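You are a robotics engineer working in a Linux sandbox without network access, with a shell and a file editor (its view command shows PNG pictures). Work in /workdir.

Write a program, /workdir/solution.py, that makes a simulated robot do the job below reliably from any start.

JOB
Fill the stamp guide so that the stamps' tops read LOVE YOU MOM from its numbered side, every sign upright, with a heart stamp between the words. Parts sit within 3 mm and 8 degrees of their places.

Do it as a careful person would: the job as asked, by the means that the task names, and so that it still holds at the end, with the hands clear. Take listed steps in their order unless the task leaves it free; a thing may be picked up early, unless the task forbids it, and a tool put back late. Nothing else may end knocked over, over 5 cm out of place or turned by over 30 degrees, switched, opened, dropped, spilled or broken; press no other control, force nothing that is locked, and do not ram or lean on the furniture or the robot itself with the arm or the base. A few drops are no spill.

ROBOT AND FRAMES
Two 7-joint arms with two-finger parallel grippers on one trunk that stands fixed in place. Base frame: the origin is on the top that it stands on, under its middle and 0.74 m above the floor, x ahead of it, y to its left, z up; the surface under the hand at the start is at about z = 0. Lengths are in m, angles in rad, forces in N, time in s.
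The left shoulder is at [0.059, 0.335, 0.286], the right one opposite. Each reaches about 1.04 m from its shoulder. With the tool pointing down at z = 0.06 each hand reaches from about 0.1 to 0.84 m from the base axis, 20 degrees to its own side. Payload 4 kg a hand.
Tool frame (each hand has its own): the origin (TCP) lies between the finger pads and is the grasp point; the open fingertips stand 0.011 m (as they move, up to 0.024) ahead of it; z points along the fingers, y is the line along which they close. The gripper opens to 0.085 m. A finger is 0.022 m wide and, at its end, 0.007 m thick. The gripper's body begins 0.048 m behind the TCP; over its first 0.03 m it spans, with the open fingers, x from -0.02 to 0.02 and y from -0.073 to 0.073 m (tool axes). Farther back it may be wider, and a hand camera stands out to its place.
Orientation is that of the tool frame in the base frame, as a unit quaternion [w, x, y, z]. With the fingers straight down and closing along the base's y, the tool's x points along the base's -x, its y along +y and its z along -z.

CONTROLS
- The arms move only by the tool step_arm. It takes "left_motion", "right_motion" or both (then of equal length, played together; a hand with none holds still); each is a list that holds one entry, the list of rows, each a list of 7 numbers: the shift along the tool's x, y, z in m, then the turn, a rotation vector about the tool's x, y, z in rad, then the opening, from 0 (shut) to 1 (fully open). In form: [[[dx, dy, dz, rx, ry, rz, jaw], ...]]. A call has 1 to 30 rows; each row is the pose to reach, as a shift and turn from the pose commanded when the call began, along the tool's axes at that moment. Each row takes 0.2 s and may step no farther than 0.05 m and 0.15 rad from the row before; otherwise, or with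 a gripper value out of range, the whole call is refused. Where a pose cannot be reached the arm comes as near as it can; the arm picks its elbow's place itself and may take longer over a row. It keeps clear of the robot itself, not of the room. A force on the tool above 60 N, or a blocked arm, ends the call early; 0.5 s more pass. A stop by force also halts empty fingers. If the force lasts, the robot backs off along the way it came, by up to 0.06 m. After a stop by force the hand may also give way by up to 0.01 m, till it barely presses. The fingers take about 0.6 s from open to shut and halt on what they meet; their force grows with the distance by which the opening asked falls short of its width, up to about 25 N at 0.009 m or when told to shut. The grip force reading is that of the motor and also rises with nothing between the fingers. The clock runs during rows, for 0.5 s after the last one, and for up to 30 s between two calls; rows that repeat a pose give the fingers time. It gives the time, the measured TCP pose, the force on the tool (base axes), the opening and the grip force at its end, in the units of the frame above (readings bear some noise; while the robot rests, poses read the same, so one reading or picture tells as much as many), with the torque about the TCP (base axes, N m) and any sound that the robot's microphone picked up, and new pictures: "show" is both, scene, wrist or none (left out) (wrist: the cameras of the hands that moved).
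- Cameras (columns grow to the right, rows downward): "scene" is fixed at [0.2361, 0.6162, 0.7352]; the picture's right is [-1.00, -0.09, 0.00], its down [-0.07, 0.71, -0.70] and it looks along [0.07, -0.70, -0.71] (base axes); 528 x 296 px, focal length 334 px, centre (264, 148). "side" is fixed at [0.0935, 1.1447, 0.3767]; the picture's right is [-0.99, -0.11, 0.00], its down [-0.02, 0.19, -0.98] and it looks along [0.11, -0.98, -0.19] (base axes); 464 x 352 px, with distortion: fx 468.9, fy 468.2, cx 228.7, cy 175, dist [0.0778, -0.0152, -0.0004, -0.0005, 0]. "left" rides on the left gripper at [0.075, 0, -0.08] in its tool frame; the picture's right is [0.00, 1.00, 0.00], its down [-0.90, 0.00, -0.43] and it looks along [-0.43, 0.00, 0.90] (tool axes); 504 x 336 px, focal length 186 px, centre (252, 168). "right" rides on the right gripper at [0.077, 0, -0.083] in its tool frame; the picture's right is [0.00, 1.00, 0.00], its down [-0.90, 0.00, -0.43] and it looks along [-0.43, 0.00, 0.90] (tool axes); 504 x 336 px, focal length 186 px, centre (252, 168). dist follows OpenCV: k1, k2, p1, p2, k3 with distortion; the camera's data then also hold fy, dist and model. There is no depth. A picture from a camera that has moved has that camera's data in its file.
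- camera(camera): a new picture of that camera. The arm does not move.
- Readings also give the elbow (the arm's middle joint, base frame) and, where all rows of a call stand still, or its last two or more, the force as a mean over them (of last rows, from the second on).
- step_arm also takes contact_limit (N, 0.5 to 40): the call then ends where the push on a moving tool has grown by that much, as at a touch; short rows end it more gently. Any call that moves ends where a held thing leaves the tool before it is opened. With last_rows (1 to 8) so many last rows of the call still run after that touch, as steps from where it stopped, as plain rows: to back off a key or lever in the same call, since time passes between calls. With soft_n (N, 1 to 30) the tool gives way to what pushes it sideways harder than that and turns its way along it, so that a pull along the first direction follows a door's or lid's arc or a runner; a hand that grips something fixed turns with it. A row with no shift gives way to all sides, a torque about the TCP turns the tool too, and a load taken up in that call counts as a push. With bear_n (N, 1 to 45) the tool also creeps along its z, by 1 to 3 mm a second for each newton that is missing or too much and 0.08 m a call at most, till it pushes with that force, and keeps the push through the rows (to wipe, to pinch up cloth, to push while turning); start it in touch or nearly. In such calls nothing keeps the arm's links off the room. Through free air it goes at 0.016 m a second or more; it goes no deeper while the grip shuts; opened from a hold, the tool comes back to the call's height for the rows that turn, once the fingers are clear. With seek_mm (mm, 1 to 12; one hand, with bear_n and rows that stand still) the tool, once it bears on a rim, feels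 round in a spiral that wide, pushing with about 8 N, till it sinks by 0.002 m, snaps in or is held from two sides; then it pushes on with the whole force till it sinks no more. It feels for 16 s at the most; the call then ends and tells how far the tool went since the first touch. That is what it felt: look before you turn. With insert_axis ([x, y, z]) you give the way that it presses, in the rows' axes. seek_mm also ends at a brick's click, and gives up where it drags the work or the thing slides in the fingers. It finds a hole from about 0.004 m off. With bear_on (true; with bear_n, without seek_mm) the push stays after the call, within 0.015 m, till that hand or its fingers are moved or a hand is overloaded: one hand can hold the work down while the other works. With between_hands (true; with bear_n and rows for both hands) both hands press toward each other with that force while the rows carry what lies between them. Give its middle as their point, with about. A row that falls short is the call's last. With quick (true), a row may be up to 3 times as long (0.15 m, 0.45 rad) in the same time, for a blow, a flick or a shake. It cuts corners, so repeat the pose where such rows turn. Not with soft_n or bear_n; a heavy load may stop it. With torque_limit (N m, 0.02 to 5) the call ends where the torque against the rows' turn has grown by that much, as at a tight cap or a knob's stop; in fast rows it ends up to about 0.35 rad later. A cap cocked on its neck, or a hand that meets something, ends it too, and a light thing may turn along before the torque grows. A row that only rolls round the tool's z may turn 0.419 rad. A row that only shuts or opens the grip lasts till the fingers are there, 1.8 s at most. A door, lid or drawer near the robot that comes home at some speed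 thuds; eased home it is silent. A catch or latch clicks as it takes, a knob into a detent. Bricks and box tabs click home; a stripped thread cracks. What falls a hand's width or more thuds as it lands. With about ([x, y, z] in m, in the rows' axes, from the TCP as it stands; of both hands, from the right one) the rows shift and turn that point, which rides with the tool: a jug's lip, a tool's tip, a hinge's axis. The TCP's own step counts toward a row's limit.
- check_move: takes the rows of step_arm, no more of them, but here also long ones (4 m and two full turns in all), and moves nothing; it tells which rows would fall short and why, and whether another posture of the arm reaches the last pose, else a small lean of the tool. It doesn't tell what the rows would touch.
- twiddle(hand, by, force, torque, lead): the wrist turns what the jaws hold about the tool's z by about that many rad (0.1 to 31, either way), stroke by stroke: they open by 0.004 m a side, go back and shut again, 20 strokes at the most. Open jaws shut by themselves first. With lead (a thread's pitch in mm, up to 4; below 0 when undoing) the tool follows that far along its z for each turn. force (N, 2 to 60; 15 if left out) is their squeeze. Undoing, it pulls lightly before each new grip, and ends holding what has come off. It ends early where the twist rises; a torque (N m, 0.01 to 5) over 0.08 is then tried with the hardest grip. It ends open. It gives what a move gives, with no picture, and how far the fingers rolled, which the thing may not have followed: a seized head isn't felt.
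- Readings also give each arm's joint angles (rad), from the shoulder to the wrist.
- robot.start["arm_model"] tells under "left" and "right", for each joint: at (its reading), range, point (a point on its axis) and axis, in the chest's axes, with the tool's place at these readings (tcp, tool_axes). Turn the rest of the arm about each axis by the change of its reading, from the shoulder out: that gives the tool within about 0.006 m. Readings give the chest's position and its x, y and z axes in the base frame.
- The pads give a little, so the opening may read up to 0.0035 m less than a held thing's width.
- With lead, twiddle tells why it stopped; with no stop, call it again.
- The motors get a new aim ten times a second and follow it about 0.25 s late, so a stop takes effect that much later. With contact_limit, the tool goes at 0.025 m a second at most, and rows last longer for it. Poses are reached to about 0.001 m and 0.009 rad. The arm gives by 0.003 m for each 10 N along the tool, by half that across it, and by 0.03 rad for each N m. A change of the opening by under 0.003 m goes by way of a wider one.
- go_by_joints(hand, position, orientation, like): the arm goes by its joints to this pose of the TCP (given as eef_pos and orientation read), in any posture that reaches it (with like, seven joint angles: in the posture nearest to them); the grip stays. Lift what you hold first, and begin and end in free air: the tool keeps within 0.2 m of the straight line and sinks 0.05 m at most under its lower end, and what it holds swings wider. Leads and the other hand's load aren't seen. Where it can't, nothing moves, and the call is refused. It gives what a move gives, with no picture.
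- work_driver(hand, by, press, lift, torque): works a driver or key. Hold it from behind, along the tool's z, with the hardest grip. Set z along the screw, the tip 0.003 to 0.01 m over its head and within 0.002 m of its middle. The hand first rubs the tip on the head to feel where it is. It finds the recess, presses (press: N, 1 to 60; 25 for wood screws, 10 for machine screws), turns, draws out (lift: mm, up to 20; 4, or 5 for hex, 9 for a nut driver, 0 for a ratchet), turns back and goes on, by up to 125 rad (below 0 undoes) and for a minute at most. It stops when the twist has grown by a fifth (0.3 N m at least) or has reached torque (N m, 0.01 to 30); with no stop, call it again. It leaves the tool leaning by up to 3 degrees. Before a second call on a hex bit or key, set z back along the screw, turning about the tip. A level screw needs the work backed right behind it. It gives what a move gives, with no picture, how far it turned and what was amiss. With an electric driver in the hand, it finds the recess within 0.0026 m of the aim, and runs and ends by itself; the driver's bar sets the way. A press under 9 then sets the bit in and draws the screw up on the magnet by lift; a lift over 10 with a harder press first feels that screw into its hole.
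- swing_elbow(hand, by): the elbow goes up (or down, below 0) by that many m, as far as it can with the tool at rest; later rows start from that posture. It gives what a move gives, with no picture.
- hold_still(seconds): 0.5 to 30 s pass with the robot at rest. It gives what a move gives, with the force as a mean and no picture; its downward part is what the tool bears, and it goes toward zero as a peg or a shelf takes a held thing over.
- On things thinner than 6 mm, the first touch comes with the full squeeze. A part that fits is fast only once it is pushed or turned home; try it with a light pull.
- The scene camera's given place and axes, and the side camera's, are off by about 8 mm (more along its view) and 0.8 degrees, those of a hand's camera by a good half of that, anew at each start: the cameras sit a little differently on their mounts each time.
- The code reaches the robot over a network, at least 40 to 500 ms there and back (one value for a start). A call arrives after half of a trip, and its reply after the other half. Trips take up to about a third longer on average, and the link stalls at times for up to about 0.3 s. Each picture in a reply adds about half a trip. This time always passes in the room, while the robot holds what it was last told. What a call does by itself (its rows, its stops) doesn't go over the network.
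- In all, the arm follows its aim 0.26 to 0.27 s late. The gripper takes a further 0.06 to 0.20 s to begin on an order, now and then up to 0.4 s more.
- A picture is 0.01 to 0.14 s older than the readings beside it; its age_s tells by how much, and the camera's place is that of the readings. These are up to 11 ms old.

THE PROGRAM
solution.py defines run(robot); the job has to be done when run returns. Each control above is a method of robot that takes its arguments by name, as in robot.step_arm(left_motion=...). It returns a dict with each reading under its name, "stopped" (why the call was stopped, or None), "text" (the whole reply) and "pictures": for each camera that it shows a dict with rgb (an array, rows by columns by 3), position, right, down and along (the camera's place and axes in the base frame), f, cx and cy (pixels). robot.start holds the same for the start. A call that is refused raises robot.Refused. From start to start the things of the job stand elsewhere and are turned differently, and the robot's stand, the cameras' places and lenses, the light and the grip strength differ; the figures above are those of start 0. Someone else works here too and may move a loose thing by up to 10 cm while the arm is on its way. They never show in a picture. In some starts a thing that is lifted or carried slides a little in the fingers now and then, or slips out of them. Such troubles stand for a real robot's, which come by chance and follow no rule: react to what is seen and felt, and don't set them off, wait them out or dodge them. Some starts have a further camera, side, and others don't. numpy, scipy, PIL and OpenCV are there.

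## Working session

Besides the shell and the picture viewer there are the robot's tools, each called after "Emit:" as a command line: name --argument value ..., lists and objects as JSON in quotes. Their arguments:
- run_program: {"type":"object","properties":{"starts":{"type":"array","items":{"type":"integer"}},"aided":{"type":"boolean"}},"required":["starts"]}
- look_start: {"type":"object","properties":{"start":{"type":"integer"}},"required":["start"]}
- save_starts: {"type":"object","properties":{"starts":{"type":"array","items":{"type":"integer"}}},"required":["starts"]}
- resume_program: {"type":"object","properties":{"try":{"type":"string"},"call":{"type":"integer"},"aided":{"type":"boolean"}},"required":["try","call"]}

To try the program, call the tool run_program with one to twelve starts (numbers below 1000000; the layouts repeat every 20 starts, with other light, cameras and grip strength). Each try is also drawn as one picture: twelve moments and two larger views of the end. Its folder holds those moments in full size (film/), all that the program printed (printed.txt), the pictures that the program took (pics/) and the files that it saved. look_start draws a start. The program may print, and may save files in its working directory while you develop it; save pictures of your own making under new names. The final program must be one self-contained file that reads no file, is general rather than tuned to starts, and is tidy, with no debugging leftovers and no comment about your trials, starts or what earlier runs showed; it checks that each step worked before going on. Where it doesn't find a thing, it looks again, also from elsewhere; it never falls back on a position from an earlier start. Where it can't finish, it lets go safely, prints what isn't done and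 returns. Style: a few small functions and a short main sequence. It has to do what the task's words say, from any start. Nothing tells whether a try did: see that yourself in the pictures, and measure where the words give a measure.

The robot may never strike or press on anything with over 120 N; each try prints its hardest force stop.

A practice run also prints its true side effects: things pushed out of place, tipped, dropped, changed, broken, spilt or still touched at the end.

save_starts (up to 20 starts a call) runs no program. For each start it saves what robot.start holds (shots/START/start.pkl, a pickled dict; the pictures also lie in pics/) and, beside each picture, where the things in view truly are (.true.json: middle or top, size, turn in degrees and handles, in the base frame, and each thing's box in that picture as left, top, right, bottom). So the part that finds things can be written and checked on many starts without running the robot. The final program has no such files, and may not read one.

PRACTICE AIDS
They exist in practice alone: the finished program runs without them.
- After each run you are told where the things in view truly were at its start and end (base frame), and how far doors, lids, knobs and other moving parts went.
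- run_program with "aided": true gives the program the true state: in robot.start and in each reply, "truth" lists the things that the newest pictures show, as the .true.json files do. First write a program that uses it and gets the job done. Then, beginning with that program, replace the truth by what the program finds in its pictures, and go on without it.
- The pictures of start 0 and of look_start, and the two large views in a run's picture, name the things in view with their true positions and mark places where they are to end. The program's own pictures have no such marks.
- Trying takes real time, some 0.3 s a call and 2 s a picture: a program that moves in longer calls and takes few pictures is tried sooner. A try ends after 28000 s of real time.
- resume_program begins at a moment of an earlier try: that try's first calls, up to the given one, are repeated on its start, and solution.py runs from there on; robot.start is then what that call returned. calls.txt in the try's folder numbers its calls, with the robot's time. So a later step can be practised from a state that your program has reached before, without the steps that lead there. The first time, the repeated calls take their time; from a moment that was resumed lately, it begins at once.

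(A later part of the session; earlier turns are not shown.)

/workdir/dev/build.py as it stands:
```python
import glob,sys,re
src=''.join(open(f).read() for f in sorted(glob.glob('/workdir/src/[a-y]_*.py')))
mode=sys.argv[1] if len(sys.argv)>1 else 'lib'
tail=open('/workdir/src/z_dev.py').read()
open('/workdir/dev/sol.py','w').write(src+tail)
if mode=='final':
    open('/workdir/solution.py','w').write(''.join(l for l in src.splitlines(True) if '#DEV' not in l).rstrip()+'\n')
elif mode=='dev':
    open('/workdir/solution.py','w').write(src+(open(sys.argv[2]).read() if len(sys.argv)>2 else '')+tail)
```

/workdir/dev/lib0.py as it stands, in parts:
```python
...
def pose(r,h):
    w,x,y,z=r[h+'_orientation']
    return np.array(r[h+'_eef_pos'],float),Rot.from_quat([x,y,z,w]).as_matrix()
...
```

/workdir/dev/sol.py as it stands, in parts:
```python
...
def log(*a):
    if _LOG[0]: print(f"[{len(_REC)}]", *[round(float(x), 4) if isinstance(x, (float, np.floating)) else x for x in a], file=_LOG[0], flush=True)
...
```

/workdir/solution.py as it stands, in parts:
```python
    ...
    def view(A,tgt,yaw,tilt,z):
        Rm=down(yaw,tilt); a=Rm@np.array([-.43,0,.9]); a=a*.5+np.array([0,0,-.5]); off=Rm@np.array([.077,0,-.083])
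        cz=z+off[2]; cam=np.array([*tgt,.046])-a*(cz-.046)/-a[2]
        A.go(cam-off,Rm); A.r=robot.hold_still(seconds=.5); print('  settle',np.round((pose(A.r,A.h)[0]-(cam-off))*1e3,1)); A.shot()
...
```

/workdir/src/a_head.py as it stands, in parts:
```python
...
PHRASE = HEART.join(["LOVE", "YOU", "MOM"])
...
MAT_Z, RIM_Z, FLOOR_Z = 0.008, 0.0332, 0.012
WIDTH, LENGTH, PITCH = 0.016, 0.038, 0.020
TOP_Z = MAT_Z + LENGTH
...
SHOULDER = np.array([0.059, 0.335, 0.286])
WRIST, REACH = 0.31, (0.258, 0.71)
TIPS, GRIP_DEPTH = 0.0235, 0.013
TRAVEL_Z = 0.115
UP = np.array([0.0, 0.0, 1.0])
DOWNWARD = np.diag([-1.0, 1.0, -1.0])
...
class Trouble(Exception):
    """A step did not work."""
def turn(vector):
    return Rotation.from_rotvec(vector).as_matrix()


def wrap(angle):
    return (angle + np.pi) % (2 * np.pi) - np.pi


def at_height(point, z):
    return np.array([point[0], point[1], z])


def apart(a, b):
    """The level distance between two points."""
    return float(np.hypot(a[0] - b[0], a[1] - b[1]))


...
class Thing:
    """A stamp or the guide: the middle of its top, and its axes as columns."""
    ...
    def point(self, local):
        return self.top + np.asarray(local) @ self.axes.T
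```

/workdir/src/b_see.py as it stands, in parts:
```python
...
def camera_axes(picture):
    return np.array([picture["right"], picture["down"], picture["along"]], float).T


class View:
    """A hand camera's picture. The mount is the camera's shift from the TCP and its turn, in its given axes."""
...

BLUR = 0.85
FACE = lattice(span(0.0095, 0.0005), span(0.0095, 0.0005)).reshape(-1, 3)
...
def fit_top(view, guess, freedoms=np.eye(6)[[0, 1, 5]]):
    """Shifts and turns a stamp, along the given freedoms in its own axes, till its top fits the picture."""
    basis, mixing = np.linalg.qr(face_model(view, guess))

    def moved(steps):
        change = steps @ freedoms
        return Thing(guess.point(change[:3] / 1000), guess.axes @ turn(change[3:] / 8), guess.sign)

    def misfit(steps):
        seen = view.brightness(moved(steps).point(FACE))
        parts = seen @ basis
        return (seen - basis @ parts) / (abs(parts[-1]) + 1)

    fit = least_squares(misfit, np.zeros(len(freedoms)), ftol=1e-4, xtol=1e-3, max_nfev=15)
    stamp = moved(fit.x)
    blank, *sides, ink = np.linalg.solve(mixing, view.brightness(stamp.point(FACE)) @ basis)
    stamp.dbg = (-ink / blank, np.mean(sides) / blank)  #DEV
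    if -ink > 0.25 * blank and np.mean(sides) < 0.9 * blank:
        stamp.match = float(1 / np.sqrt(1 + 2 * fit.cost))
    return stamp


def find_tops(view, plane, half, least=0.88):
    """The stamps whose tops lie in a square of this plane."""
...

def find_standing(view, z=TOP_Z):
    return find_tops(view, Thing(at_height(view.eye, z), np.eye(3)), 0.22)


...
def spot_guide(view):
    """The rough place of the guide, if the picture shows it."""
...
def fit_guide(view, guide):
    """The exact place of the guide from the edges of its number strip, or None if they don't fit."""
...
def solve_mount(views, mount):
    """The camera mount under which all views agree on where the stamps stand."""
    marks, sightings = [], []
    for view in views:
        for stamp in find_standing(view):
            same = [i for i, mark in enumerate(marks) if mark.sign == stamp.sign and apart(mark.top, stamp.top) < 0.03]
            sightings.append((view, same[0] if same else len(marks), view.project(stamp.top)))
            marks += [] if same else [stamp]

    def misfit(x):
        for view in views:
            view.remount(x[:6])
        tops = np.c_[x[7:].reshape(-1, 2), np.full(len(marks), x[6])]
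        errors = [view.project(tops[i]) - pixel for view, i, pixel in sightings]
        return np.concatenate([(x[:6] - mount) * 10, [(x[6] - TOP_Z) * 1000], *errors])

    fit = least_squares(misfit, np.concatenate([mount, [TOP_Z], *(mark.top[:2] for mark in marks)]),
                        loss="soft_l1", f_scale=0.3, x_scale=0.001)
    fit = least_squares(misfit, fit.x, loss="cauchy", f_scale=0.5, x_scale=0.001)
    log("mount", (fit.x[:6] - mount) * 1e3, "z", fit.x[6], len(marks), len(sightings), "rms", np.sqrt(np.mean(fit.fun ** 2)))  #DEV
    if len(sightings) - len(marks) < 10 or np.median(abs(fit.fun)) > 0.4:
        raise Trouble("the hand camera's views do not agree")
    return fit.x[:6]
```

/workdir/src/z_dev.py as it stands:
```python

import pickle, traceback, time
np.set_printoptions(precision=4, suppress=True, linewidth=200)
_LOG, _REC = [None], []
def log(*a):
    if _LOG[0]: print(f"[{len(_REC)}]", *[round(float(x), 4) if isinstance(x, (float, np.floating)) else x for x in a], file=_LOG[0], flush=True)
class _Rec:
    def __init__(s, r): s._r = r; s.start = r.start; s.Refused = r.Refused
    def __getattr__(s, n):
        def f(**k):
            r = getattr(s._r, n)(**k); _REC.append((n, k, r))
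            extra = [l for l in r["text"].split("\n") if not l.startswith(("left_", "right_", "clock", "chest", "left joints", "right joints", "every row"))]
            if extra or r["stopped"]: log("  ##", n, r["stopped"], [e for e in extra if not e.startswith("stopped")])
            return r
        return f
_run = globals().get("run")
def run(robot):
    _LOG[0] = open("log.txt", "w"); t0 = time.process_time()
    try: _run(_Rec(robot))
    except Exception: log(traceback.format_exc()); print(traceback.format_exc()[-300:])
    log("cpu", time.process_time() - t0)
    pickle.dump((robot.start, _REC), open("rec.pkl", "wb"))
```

```bash
cd /workdir; python3 - <<'E'
f='src/b_see.py'; s=open(f).read()
s=s.replace('BLUR = 0.85','BLUR = 0.95').replace("if -ink > 0.25 * blank and np.mean(sides) < 0.9 * blank:","if 0.25 * blank < -ink < 1.2 * blank and np.mean(sides) < 0.82 * blank:")
s=s.replace("def find_standing(view, z=TOP_Z):\n    return find_tops(view, Thing(at_height(view.eye, z), np.eye(3)), 0.22)","def find_standing(view, z=TOP_Z, least=0.88):\n    return find_tops(view, Thing(at_height(view.eye, z), np.eye(3)), 0.22, least)")
s=s.replace("for stamp in find_standing(view):\n            same","for stamp in find_standing(view, least=0.8):\n            same")
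open(f,'w').write(s)
E
cat > src/c_move.py <<'E'
# ---------------------------------------------------------------- moving

def tool_axes(yaw, pitch=0.0):
    """The tool pointing down, turned by yaw, and pitched so that its camera side rises."""
    return turn(yaw * UP) @ DOWNWARD @ turn([0, pitch, 0])


def lean_and_yaw(axes):
    pivot = np.cross(-UP, axes[:, 2])
    lean = pivot * np.arctan2(np.linalg.norm(pivot), -axes[2, 2]) / (np.linalg.norm(pivot) + 1e-12)
    return lean, Thing(UP, turn(-lean) @ axes).yaw


class Hand:
    def __init__(self, robot, name):
        self.robot, self.name, self.side = robot, name, 1 if name == "left" else -1
        self.shoulder = SHOULDER * [1, self.side, 1]
        self.read(robot.start)
        self.aim, self.aim_axes, self.opening = self.tcp, self.axes, min(self.width, FULL_OPENING)
        joints = robot.start[name + "_joint angles"]
        wound = self.easy_yaw(self.tcp) - self.side * joints[6]
        self.yaw = wound + wrap(lean_and_yaw(self.axes)[1] - wound)
        picture = robot.start["pictures"][name]
        self.mount = np.r_[(picture["position"] - self.tcp) @ camera_axes(picture), 0, 0, 0]

    def read(self, reply):
        self.reply = reply
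        self.tcp, self.width = np.array(reply[self.name + "_eef_pos"]), reply[self.name + "_width"]
        self.axes = Rotation.from_quat(np.roll(reply[self.name + "_orientation"], -1)).as_matrix()

    def easy_yaw(self, tcp):
        """The yaw at which the wrist is in the middle of its range."""
        return np.pi + np.arctan2(*(tcp - self.shoulder)[1::-1])

    def yaw_for(self, tcp, axes):
        """The yaw of this pose, counted on from the present one in the way that the wrist can turn."""
        yaw, easy = self.yaw + wrap(lean_and_yaw(axes)[1] - self.yaw), self.easy_yaw(tcp)
        return yaw if abs(yaw - easy) < np.pi + 0.25 else easy + wrap(yaw - easy)

    def reaches(self, tcp, axes):
        return REACH[0] < np.linalg.norm(tcp - WRIST * axes[:, 2] - self.shoulder) < REACH[1]

    def path(self, tcp, axes, stride):
        start = np.r_[self.aim, lean_and_yaw(self.aim_axes)[0], self.yaw_for(self.aim, self.aim_axes)]
        start[6] = self.yaw + wrap(start[6] - self.yaw)
        change = np.r_[tcp, lean_and_yaw(axes)[0], self.yaw_for(tcp, axes)] - start
        count = int(max(np.linalg.norm(change[:3]) / stride, (np.linalg.norm(change[3:6]) + abs(change[6])) / 0.14)) + 1
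        steps = [start + change * k / count for k in range(1, count + 1)]
        return [(step[:3], turn(step[3:6]) @ tool_axes(step[6]), step[6]) for step in steps]

    def motion(self, poses):
        rows = [np.r_[(tcp - self.aim) @ self.aim_axes, Rotation.from_matrix(self.aim_axes.T @ axes).as_rotvec(),
                      self.opening / FULL_OPENING].tolist() for tcp, axes, _ in poses]
        return {self.name + "_motion": [rows]}

    def move(self, tcp, axes, stride=0.035, rest=0, **options):
        """Goes straight to this pose. Tells whether it went all the way without a stop."""
        poses = self.path(tcp, axes, stride)
        poses += poses[-1:] * rest
        for first in range(0, len(poses), 20):
            part = poses[first:first + 20]
            self.read(self.robot.step_arm(**self.motion(part), **options))
            aim, aim_axes, yaw = part[-1]
            log("  mv", self.name[0], self.reply["clock"], self.tcp, "e", np.round((self.tcp - aim) * 1e3, 1), np.round(Rotation.from_matrix(self.axes @ aim_axes.T).as_rotvec() * 1e3), "yaw", round(yaw, 2), "w", self.width, "F", self.reply[self.name + "_wrist_force"], "q", self.reply[self.name + "_joint angles"][2:])  #DEV
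            if self.reply["stopped"] or np.linalg.norm(self.tcp - aim) > 0.004:
                yaw = min(part, key=lambda pose: np.linalg.norm(np.c_[pose[:2]] - np.c_[self.tcp, self.axes]))[2]
                self.aim, self.aim_axes, self.yaw = self.tcp, self.axes, yaw
                return False
            self.aim, self.yaw = aim + TRUST * (self.tcp - aim), yaw
            self.aim_axes = turn(TRUST * Rotation.from_matrix(self.axes @ aim_axes.T).as_rotvec()) @ aim_axes
        return True

    def go(self, tcp, axes, **options):
        if not self.move(tcp, axes, **options):
            raise Trouble(f"the {self.name} hand did not get where it should: {self.reply['stopped']}")

    def travel(self, tcp, axes):
        """Goes to this pose over the tops of the stamps."""
        if self.tcp[2] < TRAVEL_Z - 0.005:
            self.go(at_height(self.aim, TRAVEL_Z), self.aim_axes, stride=0.02)
        self.go(at_height(tcp, max(tcp[2], TRAVEL_Z)), axes)
        if tcp[2] < TRAVEL_Z:
            self.go(tcp, axes, stride=0.02)

    def open(self, opening):
        self.opening = opening
        self.move(self.aim, self.aim_axes, rest=2)

    def look(self):
        self.read(self.robot.hold_still(seconds=0.5))
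        return View(self.robot.camera(camera=self.name)["pictures"][self.name], self.tcp, self.mount)

    def look_at(self, point, height, yaw, pitch=0.0):
        """A view of this point with the TCP at about this height."""
        axes = tool_axes(yaw, pitch)
        tcp = at_height(point - axes @ [0.05, 0, -0.083], height)
        while not self.reaches(tcp, axes) and apart(tcp, self.shoulder) < 0.4:
            tcp[0] += 0.01
        self.travel(tcp, axes)
        return self.look()

    def park(self):
        spot = np.array([0.36, 0.42 * self.side, 0.25])
        if np.linalg.norm(self.tcp - spot) > 0.02:
            self.travel(spot, tool_axes(self.side * np.pi / 2))


E
python3 - <<'E'
f='/workdir/src/a_head.py'; s=open(f).read()
s=s.replace("TRAVEL_Z = 0.115","FULL_OPENING = 0.085\nTRAVEL_Z = 0.115\nTRUST = 0.3")
open(f,'w').write(s)
E
cat > dev/m1.py <<'E'
def run(robot):
    hands=[Hand(robot,n) for n in('left','right')]; L,R=hands
    for h in hands: h.opening=.032
    R.park()
    g0=spot_guide(L.look_at(np.array([.32,0,0]),.3,0,.3)); log(g0.top,g0.match)
    stamps=[]
    for h,o in((L,R),(R,L)):
        o.park()
        c=g0.point([-h.side*.24,.02,0])
        V=[h.look_at(c,z,h.side*y,p) for z,y,p in((.15,.3,.3),(.12,1.6,0),(.115,3.1,-.15),(.13,4.6,.1))]
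        h.mount=solve_mount(V,h.mount)
        for v in V[:2]:
            for s in find_standing(v):
                if all(apart(s.top,t.top)>.01 for t in stamps): stamps.append(s)
        h.guide=fit_guide(h.look_at(g0.top,.115,0,.3),g0)
    log([(s.sign,s.top.round(3).tolist(),round(s.match,2)) for s in stamps])
    for i,sign in enumerate(PHRASE):
      try:
        c=[s for s in stamps if s.sign==sign]; s=c[0]; stamps.remove(s)
        h,o=(L,R) if s.top[1]>0 else (R,L)
        o.park()
        g=h.guide; slot=g.point([(i-5.5)*PITCH,0,0])
        q=min((np.pi/2,-np.pi/2),key=lambda q:max(abs(wrap(s.yaw+q-g.yaw-np.pi/2*0-h.easy_yaw(s.top))),abs(wrap(q-h.easy_yaw(slot)))))-g.yaw
        q=round(q/np.pi)*np.pi
        off=(TIPS-GRIP_DEPTH)*UP
        if not h.reaches(s.top+off,tool_axes(s.yaw+q)): log('unreachable',sign); continue
        h.opening=.03
        h.travel(s.top+off+.025*UP,tool_axes(s.yaw+q))
        f=[t for t in find_standing(h.look()) if t.sign==sign and apart(t.top,s.top)<.01]
        if not f: log('GONE',sign); continue
        log('PICK',sign,(f[0].top-s.top)*1e3,np.degrees(f[0].yaw-s.yaw),f[0].match); s=f[0]
        h.go(s.top+off,tool_axes(s.yaw+q),contact_limit=5)
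        h.open(0)
        rel=Thing((s.top-h.tcp)@h.axes,h.axes.T@s.axes,sign)
        def held(tag):
            v=h.look(); e=Thing(h.tcp+h.axes@rel.top,h.axes@rel.axes,sign); out=[]
            for fr in([0,1,5],[0,1,2,4,5]):
                t=fit_top(v,e,np.eye(6)[fr]); out.append(t)
                log(tag,'in hand',(t.top-h.tcp)@h.axes*1e3,np.degrees(Rotation.from_matrix(h.axes.T@t.axes@tool_axes(q)).as_rotvec()).round(1),t.match,'exp',rel.top*1e3)
            return out[0]
        held('grip')
        h.travel(at_height(slot,RIM_Z+LENGTH+.004)+off,tool_axes(g.yaw+q))
        t=held('slot')
        if h.width<.01: log('LOST'); h.travel(h.tcp+.08*UP,h.axes); h.open(.08); h.look(); continue
        d=at_height(slot-t.top,0); log('corr',d*1e3)
        p=h.tcp+d
        h.go(p,tool_axes(g.yaw+q))
        ok=h.move(at_height(p,FLOOR_Z+LENGTH-.004)+off,tool_axes(g.yaw+q),contact_limit=6)
        log('INS',i,ok,h.tcp[2]-off[2]-LENGTH)
        h.open(.026)
        h.go(h.aim+.03*UP,h.aim_axes,stride=.01)
        t=fit_top(h.look(),Thing(at_height(slot,FLOOR_Z+LENGTH),g.axes,sign)); log('SEAT',(t.top-slot)*1e3,np.degrees(t.yaw-g.yaw),t.match)
      except Trouble as e: log('TROUBLE',e)
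    h.look_at(g0.top,.115,0,.3); h.park()
E
python3 dev/build.py dev dev/m1.py
```

```text
(no output)
```

Emit:
run_program --starts '[2,3]' --aided true

```text
start 2: the program ran to its end; ended at 437 s after 280 calls; force stops 0; side effects: none; picture: runs/005_start2/film.png
truly, at the start (base frame, m): letter stamp middle [0.43, 0.227, 0.027], turned 90.0 degrees; letter stamp middle [0.31, -0.153, 0.027], turned -87.0 degrees; letter stamp middle [0.43, 0.337, 0.027], turned 83.0 degrees; letter stamp middle [0.43, -0.153, 0.027], turned -84.0 degrees; heart stamp middle [0.378, 0.241, 0.027], turned -50.0 degrees; letter stamp middle [0.43, -0.263, 0.027], turned -174.0 degrees; letter stamp middle [0.31, 0.337, 0.027], turned 100.0 degrees; letter stamp middle [0.31, -0.263, 0.027], turned -6.0 degrees; heart stamp middle [0.43, 0.282, 0.027], turned -90.0 degrees; letter stamp middle [0.37, -0.208, 0.027], turned -3.0 degrees; letter stamp middle [0.37, 0.282, 0.027], turned 85.0 degrees; letter stamp middle [0.298, 0.238, 0.027], turned -177.0 degrees; letter r stamp middle [0.37, -0.153, 0.027], turned 172.0 degrees; letter t stamp middle [0.43, -0.208, 0.027], turned 3.0 degrees; letter d stamp middle [0.31, -0.208, 0.027], turned 89.0 degrees; letter s stamp middle [0.37, -0.263, 0.027], turned -97.0 degrees
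truly, at the end (base frame, m): letter stamp middle [0.35, 0.147, 0.039], turned -90.0 degrees; letter stamp middle [0.353, -0.059, 0.052], turned -95.0 degrees; letter stamp middle [0.35, 0.108, 0.039], turned -90.0 degrees; letter stamp middle [0.35, 0.087, 0.039], turned -90.0 degrees; heart stamp middle [0.35, 0.068, 0.039], turned -90.0 degrees; letter stamp middle [0.35, 0.048, 0.039], turned -90.0 degrees; letter stamp middle [0.35, 0.027, 0.039], turned -90.0 degrees; letter stamp middle [0.35, 0.007, 0.039], turned -90.0 degrees; heart stamp middle [0.35, -0.013, 0.039], turned -90.0 degrees; letter stamp middle [0.367, -0.193, 0.027], turned -12.0 degrees; letter stamp middle [0.35, 0.128, 0.039], turned -90.0 degrees; letter stamp middle [0.35, -0.033, 0.039], turned -90.0 degrees; letter n stamp middle [0.37, 0.337, 0.027], turned -82.0 degrees; letter a stamp middle [0.31, 0.282, 0.027], turned 83.0 degrees; pink t-shirt middle [0.326, 0.577, 0.032], its own corners (two of the hem, then the upper outer ends) [[0.24, 0.562, 0.002], [0.318, 0.581, 0.001], [0.374, 0.478, 0.001], [0.269, 0.65, 0.001]], the middle of its top edge [0.415, 0.549, 0.002], 20% lying open; letter s stamp middle [0.37, -0.263, 0.027], turned -97.0 degrees

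start 3: the program ran to its end; ended at 394 s after 235 calls; force stops 0; side effects: none; picture: runs/005_start3/film.png
truly, at the start (base frame, m): letter stamp middle [0.43, 0.177, 0.027], turned 90.0 degrees; letter stamp middle [0.31, -0.203, 0.027], turned -87.0 degrees; letter stamp middle [0.43, 0.287, 0.027], turned 83.0 degrees; letter stamp middle [0.43, -0.203, 0.027], turned -84.0 degrees; heart stamp middle [0.37, 0.177, 0.027], turned -90.0 degrees; letter stamp middle [0.43, -0.313, 0.027], turned -174.0 degrees; letter stamp middle [0.31, 0.287, 0.027], turned 100.0 degrees; letter stamp middle [0.31, -0.313, 0.027], turned -6.0 degrees; heart stamp middle [0.425, 0.248, 0.027], turned -116.0 degrees; letter stamp middle [0.357, -0.275, 0.027], turned -50.0 degrees; letter stamp middle [0.37, 0.232, 0.027], turned 85.0 degrees; letter stamp middle [0.292, 0.195, 0.027], turned -118.0 degrees; letter n stamp middle [0.37, 0.287, 0.027], turned -82.0 degrees; letter a stamp middle [0.31, 0.232, 0.027], turned 83.0 degrees; letter r stamp middle [0.37, -0.203, 0.027], turned 172.0 degrees; stamp guide middle [0.35, -0.013, 0.021], turned -90.0 degrees
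truly, at the end (base frame, m): letter stamp middle [0.43, 0.177, 0.027], turned 90.0 degrees; letter stamp middle [0.35, -0.103, 0.039], turned -90.0 degrees; letter stamp middle [0.43, 0.287, 0.027], turned 83.0 degrees; letter stamp middle [0.35, 0.037, 0.039], turned -90.0 degrees; heart stamp middle [0.35, -0.063, 0.039], turned -90.0 degrees; letter stamp middle [0.35, -0.003, 0.039], turned -90.0 degrees; letter stamp middle [0.35, 0.077, 0.039], turned -89.0 degrees; letter stamp middle [0.31, -0.313, 0.027], turned -6.0 degrees; heart stamp middle [0.35, 0.017, 0.039], turned -90.0 degrees; letter stamp middle [0.35, -0.123, 0.039], turned -90.0 degrees; letter stamp middle [0.37, 0.232, 0.027], turned 85.0 degrees; letter stamp middle [0.35, -0.083, 0.039], turned -90.0 degrees; pink t-shirt middle [0.326, 0.526, 0.032], its own corners (two of the hem, then the upper outer ends) [[0.241, 0.512, 0.002], [0.318, 0.53, 0.001], [0.374, 0.428, 0.001], [0.269, 0.6, 0.001]], the middle of its top edge [0.416, 0.499, 0.002], 20% lying open; letter s stamp middle [0.37, -0.313, 0.027], turned -97.0 degrees; letter n stamp middle [0.37, 0.287, 0.027], turned -82.0 degrees; letter d stamp middle [0.31, -0.258, 0.027], turned 89.0 degrees
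```

```bash
cd /workdir; d=$(ls -d runs/*_start2 | tail -1); grep -v '  mv' $d/log.txt | cut -c1-200 | head -60; grep -A16 -m1 PICK $d/log.txt | grep mv | cut -c1-200
```

```text
[4]   ## camera None ['taken']
[4] [0.3453 0.0404 0.0332] 0.8729
[7]   ## camera None ['taken']
[10]   ## camera None ['taken']
[13]   ## camera None ['taken']
[16]   ## camera None ['taken']
[16] mount [ -4.785    1.0068  -8.8372  -6.4821  -0.0884 -10.1809] z 0.046 9 31 rms 0.0722
[20]   ## camera None ['taken']
[20] guide [0.35   0.0372 0.0332] -89.7826 len -0.6 res 0.0975
[24]   ## camera None ['taken']
[27]   ## camera None ['taken']
[30]   ## camera None ['taken']
[33]   ## camera None ['taken']
[33] mount [-2.2473  0.5808 -5.972   1.1562  0.6161 -7.5179] z 0.046 9 32 rms 0.0549
[37]   ## camera None ['taken']
[37] guide [0.3502 0.0371 0.0332] -89.9936 len 0.5 res 0.1017
[37] [('M', [0.298, 0.238, 0.046], 0.97), ('*', [0.378, 0.241, 0.046], 0.99), ('A', [0.31, 0.282, 0.046], 0.97), ('N', [0.369, 0.337, 0.046], 0.97), ('L', [0.429, 0.228, 0.046], 0.96), ('O', [0.369, 0
[43]   ## camera None ['taken']
[43] PICK L [ 0.2323 -0.403   0.    ] 0.9608 0.9483
[47]   ## camera None ['taken']
[47] grip in hand [0.7818 0.0943 9.9013] [ 0.1 -0.1  2.4] 0.5799 exp [0.89   0.5882 9.9021]
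[47] grip in hand [-21.5582   2.5718  38.2192] [  0.  -16.8   1.7] 0.0 exp [0.89   0.5882 9.9021]
[53]   ## camera None ['taken']
[53] slot in hand [0.8368 0.1675 9.9014] [ 0.1 -0.1  1. ] 0.7591 exp [0.89   0.5882 9.9021]
[53] slot in hand [-4.5427  0.5331 17.0184] [  0.1 -13.2   1.3] 0.817 exp [0.89   0.5882 9.9021]
[53] corr [0.8989 1.1443 0.    ]
[55]   ## step_arm stopped in row 1 (left hand): the force on the tool changed by as much as was asked; the commanded pose now lies on the row's line, as far along as the tool got []
[55] INS 0 False 0.0187
[59]   ## camera None ['taken']
[59] SEAT [ 2.1417  0.4482 16.8   ] 12.5138 0.0
[65]   ## camera None ['taken']
[65] PICK O [0.5059 0.466  0.    ] 0.4604 0.9499
[69]   ## camera None ['taken']
[69] grip in hand [-0.7515  0.1176 11.7003] [ 0.2 -0.   0.7] 0.7255 exp [-0.5126  0.3261 11.7009]
[69] grip in hand [-4.772   0.4046 16.8638] [ 0.2 -3.6  0.7] 0.7592 exp [-0.5126  0.3261 11.7009]
[75]   ## camera None ['taken']
[75] slot in hand [-0.7197  0.1879 11.7005] [ 0.2 -0.   1.3] 0.0 exp [-0.5126  0.3261 11.7009]
[75] slot in hand [-6.2379  0.4767 18.7632] [ 0.2 -3.7  1. ] 0.0 exp [-0.5126  0.3261 11.7009]
[75] corr [ 0.0355 -0.8535  0.    ]
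[77]   ## step_arm stopped in row 1 (left hand): the force on the tool changed by as much as was asked; the commanded pose now lies on the row's line, as far along as the tool got []
[77] INS 1 False 0.0207
[81]   ## camera None ['taken']
[81] SEAT [ 1.082   1.1411 16.8   ] 5.0153 0.0
[87]   ## camera None ['taken']
[87] PICK V [0.7608 0.1765 0.    ] 0.7197 0.925
[91]   ## camera None ['taken']
[91] grip in hand [0.0557 0.1208 9.3997] [-0.2  0.   1.1] 0.6941 exp [ 0.4822 -0.0543  9.4001]
[91] grip in hand [-4.8863  0.5581 15.6014] [-0.2  1.8  1.1] 0.741 exp [ 0.4822 -0.0543  9.4001]
[97]   ## camera None ['taken']
[97] slot in hand [0.2375 0.19   9.3995] [-0.2  0.  -0.5] 0.0 exp [ 0.4822 -0.0543  9.4001]
[97] slot in hand [-5.1472  0.684  16.0433] [-0.2 10.5 -0.8] 0.0 exp [ 0.4822 -0.0543  9.4001]
[97] corr [0.179  0.5735 0.    ]
[99]   ## step_arm stopped in row 1 (left hand): the force on the tool changed by as much as was asked; the commanded pose now lies on the row's line, as far along as the tool got []
[99] INS 2 False 0.0181
[103]   ## camera None ['taken']
[103] SEAT [ 1.9231  0.0676 16.8   ] 12.7319 0.0
[109]   ## camera None ['taken']
[109] PICK E [0.2321 0.0252 0.    ] 0.4663 0.9425
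[113]   ## camera None ['taken']
[113] grip in hand [-0.2002 -0.0868 10.4003] [-0.2 -0.   1.1] 0.7246 exp [-0.2212 -0.0613 10.4002]
[44]   mv l 98.4 [0.4294 0.2267 0.0562] e [-0.2 -0.6 -0.3] [ 1. -1. -4.] yaw 4.72 w 0.0298 F [0.6, -0.2, -0.3] q [-0.23, 2.047, 0.26, 0.531, -2.096]
[45]   mv l 100.0 [0.429  0.2264 0.0559] e [-0.5 -0.7 -0.5] [ 1. -1. -3.] yaw 4.72 w 0.0159 F [0.3, -0.1, 0.3] q [-0.23, 2.047, 0.26, 0.529, -2.096]
[48]   mv l 102.8 [0.4287 0.2267 0.1158] e [-0.7 -0.2  0.8] [ 1. -1. -2.] yaw 4.72 w 0.0159 F [0.1, -0.1, -0.1] q [-0.276, 1.991, 0.19, 0.71, -2.033]
[49]   mv l 107.5 [0.3605 0.1578 0.1137] e [ 0.6  0.2 -1.3] [-6.  2.  2.] yaw 1.98 w 0.0159 F [-0.1, 0.1, 0.2] q [-1.03, 2.091, 0.738, 0.84, -0.117]
[50]   mv l 108.7 [0.35   0.1481 0.115 ] e [0.4 0.9 0. ] [ 3. -3.  3.] yaw 1.57 w 0.0159 F [0.3, -1.0, -0.9] q [-1.122, 2.1, 0.808, 0.894, 0.169]
[51]   mv l 109.8 [0.3484 0.1468 0.0852] e [-1.2 -0.4 -0.5] [3. 0. 2.] yaw 1.57 w 0.0159 F [-0.1, 1.2, 0.5] q [-1.052, 2.135, 0.902, 0.831, 0.086]
[54]   mv l 112.0 [0.3498 0.148  0.0857] e [ 0.1 -0.   0. ] [ 4. -1.  3.] yaw 1.57 w 0.0159 F [-0.1, -0.2, 0.2] q [-1.054, 2.133, 0.902, 0.831, 0.091]
[55]   mv l 113.7 [0.3499 0.1479 0.0672] e [ 0.2 -0.1 10.7] [3. 0. 2.] yaw 1.57 w 0.0159 F [0.0, 0.9, 1.2] q [-0.998, 2.15, 0.956, 0.785, 0.049]
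```

```bash
cd /workdir; sed -i 's/"every row"))/"every row", "taken"))/' src/z_dev.py; for s in 2 3; do d=runs/005_start$s; grep -E 'PICK|INS|LOST|GONE|TROUB|unreach|##|Error' $d/log.txt | grep -v -E "taken|as much as was asked" | cut -c1-260; done; P=runs/005_start2/pics; ls $P | grep png | tr '\n' ' ' | cut -c1-500
```

```text
[43] PICK L [ 0.2323 -0.403   0.    ] 0.9608 0.9483
[55] INS 0 False 0.0187
[65] PICK O [0.5059 0.466  0.    ] 0.4604 0.9499
[77] INS 1 False 0.0207
[87] PICK V [0.7608 0.1765 0.    ] 0.7197 0.925
[99] INS 2 False 0.0181
[109] PICK E [0.2321 0.0252 0.    ] 0.4663 0.9425
[120] INS 3 False 0.0195
[130] PICK * [ 0.1599 -0.646   0.    ] -0.1331 0.9763
[141] INS 4 False 0.0196
[151] PICK Y [ 0.3539 -0.3689  0.    ] -0.7648 0.9555
[162] INS 5 False 0.0189
[173] PICK O [0.6858 0.368  0.    ] 1.1963 0.9674
[185] INS 6 False 0.0181
[195] PICK U [-0.0282 -0.0888  0.    ] 1.0159 0.9237
[206] INS 7 False 0.0185
[217] PICK * [ 0.3448 -0.5044  0.    ] -1.1053 0.9803
[228] INS 8 False 0.0181
[237] PICK M [ 0.2058 -0.0936  0.    ] -0.5699 0.9516
[248] INS 9 False 0.02
[259] PICK O [-0.0031  0.216   0.    ] 0.0262 0.9404
[265] TROUBLE the right hand did not get where it should: None
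[269] PICK M [0.0041 0.2937 0.    ] 0.225 0.9635
[275]   ## step_arm stopped in row 7 (right hand): the held thing left the tool; the commanded pose is now the measured one []
[275] TROUBLE the right hand did not get where it should: stopped in row 7 (right hand): the held thing left the tool; the commanded pose is now the measured one
[43] GONE L
[48] PICK O [0.3528 0.5451 0.    ] 0.6866 0.9423
[60] INS 1 False 0.0192
[70] GONE V
[77] PICK E [0.1454 0.1206 0.    ] -1.0355 0.9242
[88] INS 3 False 0.0208
[98] PICK * [-0.0159 -0.2976  0.    ] -0.3386 0.959
[109] INS 4 False 0.0195
[119] PICK Y [ 0.0326 -0.5689  0.    ] -0.1434 0.9426
[130] INS 5 False 0.0209
[141] GONE O
[148] GONE U
[154] PICK * [-0.2868  0.283   0.    ] 0.023 0.9635
[165] INS 8 False 0.0193
[174] PICK M [-0.3184  0.5601  0.    ] 0.0189 0.91
[185] INS 9 False 0.0204
[195] PICK O [-0.2561  0.4675  0.    ] 1.019 0.9016
[206] INS 10 False 0.0199
[215] PICK M [-0.1254  0.1189  0.    ] 0.365 0.9082
[226] INS 11 False 0.0196
000_left.png 000_right.png 000_scene.png 000_side.png 005_left.png 009_left.png 013_left.png 016_left.png 020_left.png 025_left.png 031_right.png 035_right.png 038_right.png 042_right.png 047_right.png 055_left.png 060_left.png 067_left.png 074_left.png 081_left.png 086_left.png 093_left.png 100_left.png 107_left.png 112_left.png 119_left.png 125_left.png 132_right.png 137_right.png 143_right.png 149_right.png 156_left.png 160_left.png 166_left.png 172_left.png 179_right.png 183_right.png 189_ri
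```

View /workdir/runs/005_start2/film.png

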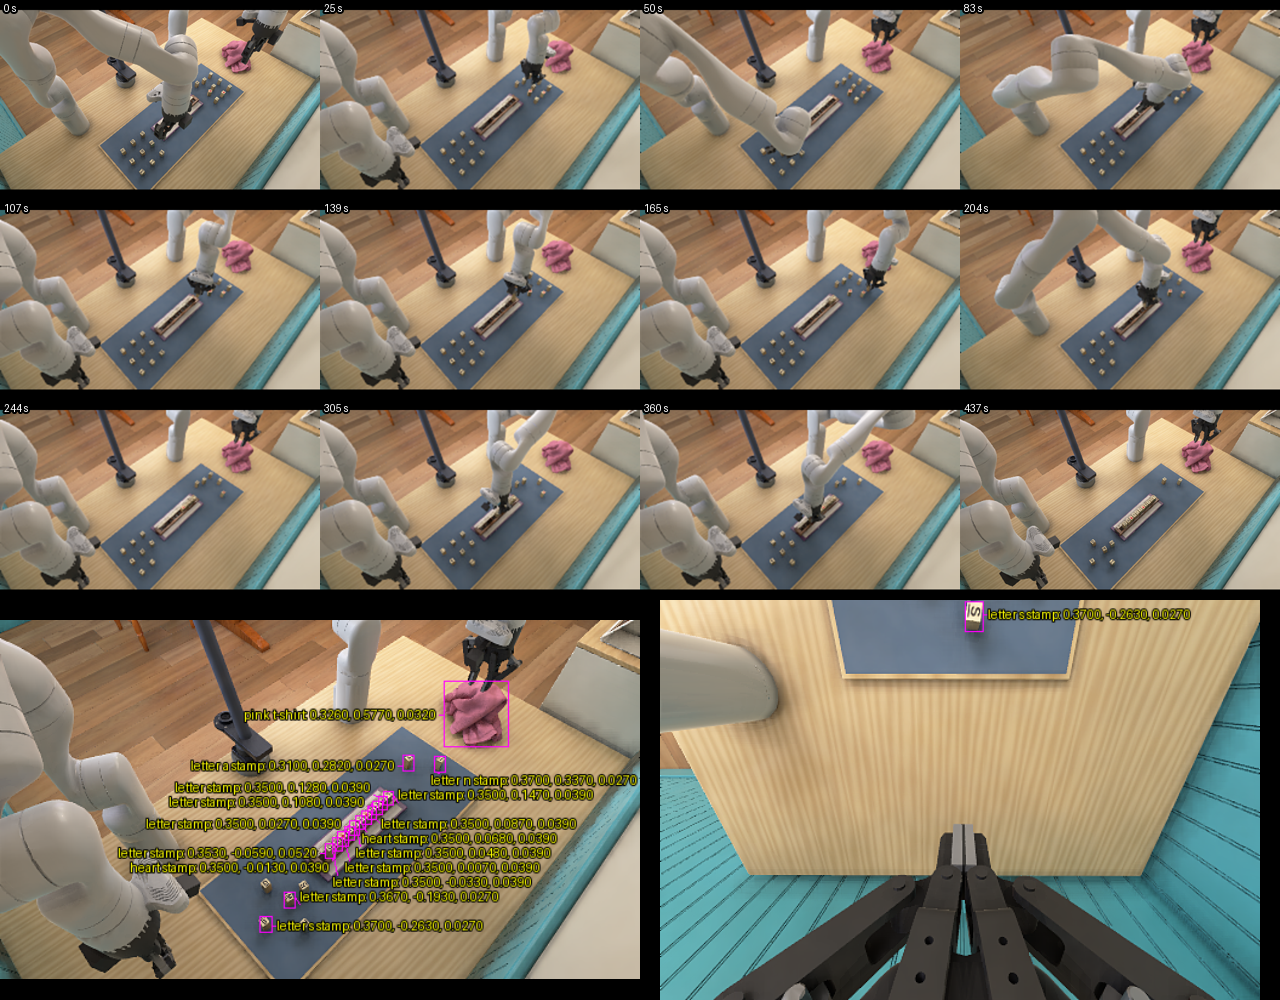

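```bash
cd /workdir; grep -E '^\[(25[4-9]|26[0-7]|27[0-6])\].*mv' runs/005_start2/log.txt | cut -c1-190; cat > dev/rp.py <<'E'
import sys,pickle,cv2,numpy as np
# usage: rp.py cols scale crop(x0,y0,x1,y1) run:idx,idx ...
cols,scale=int(sys.argv[1]),float(sys.argv[2]); x0,y0,x1,y1=map(int,sys.argv[3].split(',')); ims=[]
for a in sys.argv[4:]:
    run,idx=a.split(':'); st,rec=pickle.load(open(f'/workdir/runs/{run}/rec.pkl','rb'))
    for i in map(int,idx.split(',')):
        while not rec[i-1][2]['pictures']: i+=1
        im=list(rec[i-1][2]['pictures'].values())[0]['rgb'][y0:y1,x0:x1,::-1]
        im=cv2.resize(im,(int((x1-x0)*scale),int((y1-y0)*scale)),interpolation=cv2.INTER_CUBIC); cv2.putText(im,f'{run}:{i}',(3,im.shape[0]-5),0,.4,(0,255,255)); ims.append(im)
while len(ims)%cols: ims.append(ims[0]*0)
cv2.imwrite('/workdir/dev/a.png',np.vstack([np.hstack(ims[i:i+cols]) for i in range(0,len(ims),cols)]))
E
python3 dev/rp.py 4 3 192,130,312,250 005_start2:43,47,53,75,97,59 005_start3:43,70,141,52,58,86
```

```text
[254]   mv l 394.9 [0.3586 0.3602 0.2351] e [-0.2 -0.8  2.7] [ 5. -0.  1.] yaw 1.98 w 0.0257 F [-0.2, 0.2, 0.3] q [-1.602, 2.011, 0.572, 1.211, 0.562]
[255]   mv l 396.1 [0.3593 0.4204 0.2515] e [-0.7  0.4  1.5] [ 4. -1.  3.] yaw 1.57 w 0.0257 F [0.2, -0.7, -0.4] q [-1.749, 1.944, 0.707, 1.398, 0.986]
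[256]   mv r 399.4 [ 0.3096 -0.1534  0.1152] e [-0.5 -0.4  0.2] [-1. -4. -5.] yaw 4.78 w 0.03 F [-0.4, -0.1, 0.4] q [-0.143, 2.234, 0.089, 0.59, 0.922]
[257]   mv r 400.4 [ 0.3102 -0.1533  0.0801] e [ 0.1 -0.3 -1.4] [-6. -3.  4.] yaw 4.78 w 0.03 F [0.1, 0.3, 0.8] q [-0.124, 2.271, 0.124, 0.463, 0.899]
[260]   mv r 404.3 [ 0.3095 -0.1532  0.056 ] e [-0.6 -0.5 -0.5] [-6. -3.  3.] yaw 4.78 w 0.03 F [0.6, -0.4, -0.2] q [-0.101, 2.295, 0.147, 0.368, 0.874]
[261]   mv r 406.7 [ 0.3094 -0.1519  0.0557] e [-0.5  1.  -0.7] [4. 4. 5.] yaw 4.78 w 0.016 F [0.1, 0.4, -0.3] q [-0.115, 2.292, 0.138, 0.372, 0.887]
[264]   mv r 409.3 [ 0.311  -0.1516  0.1146] e [ 1.3  1.  -0.4] [3. 3. 1.] yaw 4.78 w 0.016 F [0.4, 0.3, 0.1] q [-0.131, 2.225, 0.068, 0.595, 0.956]
[265]   mv r 410.9 [ 0.3523 -0.0504  0.1125] e [ 2.1  2.5 -2.5] [-4. -1.  3.] yaw 4.71 w 0.016 F [0.4, -0.3, -1.1] q [-0.113, 1.929, 0.086, 0.726, 0.731]
[266]   mv r 414.0 [ 0.3679 -0.2105  0.1172] e [-2.  -2.6  2.2] [  4.  -2. -11.] yaw 3.09 w 0.0299 F [-0.4, 0.9, -0.6] q [0.319, 2.171, -0.188, 0.637, -0.223]
[267]   mv r 415.1 [ 0.3682 -0.2095  0.0816] e [-1.7 -1.6  0.1] [ 0.  0. -5.] yaw 3.09 w 0.0299 F [-0.6, 0.6, -0.4] q [0.304, 2.208, -0.26, 0.52, -0.154]
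[270]   mv r 418.6 [ 0.3691 -0.2104  0.0562] e [-0.8 -2.8 -0.3] [-0. -2. -3.] yaw 3.1 w 0.0299 F [0.2, -0.7, 0.2] q [0.255, 2.227, -0.298, 0.431, -0.11]
[271]   mv r 420.3 [ 0.3697 -0.2097  0.0565] e [ 0.  -1.2  0.1] [-0. -1. -2.] yaw 3.1 w 0.0158 F [1.3, 0.1, 0.6] q [0.255, 2.225, -0.298, 0.433, -0.11]
[274]   mv r 422.9 [ 0.3699 -0.2085  0.1165] e [0.2 0.3 1.5] [ 0.  1. -1.] yaw 3.1 w 0.0158 F [0.4, -0.6, 0.2] q [0.339, 2.162, -0.199, 0.644, -0.204]
[275]   mv r 424.9 [ 0.3591 -0.1404  0.1171] e [  8.9 -67.5   2.1] [  1.  -4. 762.] yaw 1.57 w 0.0 F [-1.1, 0.3, 0.1] q [0.518, 2.103, -0.321, 0.693, -1.033]
[276]   mv r 429.6 [ 0.366  -0.0238  0.115 ] e [ 0.8 -0.1 -0.7] [ 2.  1. -0.] yaw 4.88 w 0.0 F [-0.8, 0.3, 1.1] q [-0.25, 1.682, 0.017, 0.981, 0.984]
```

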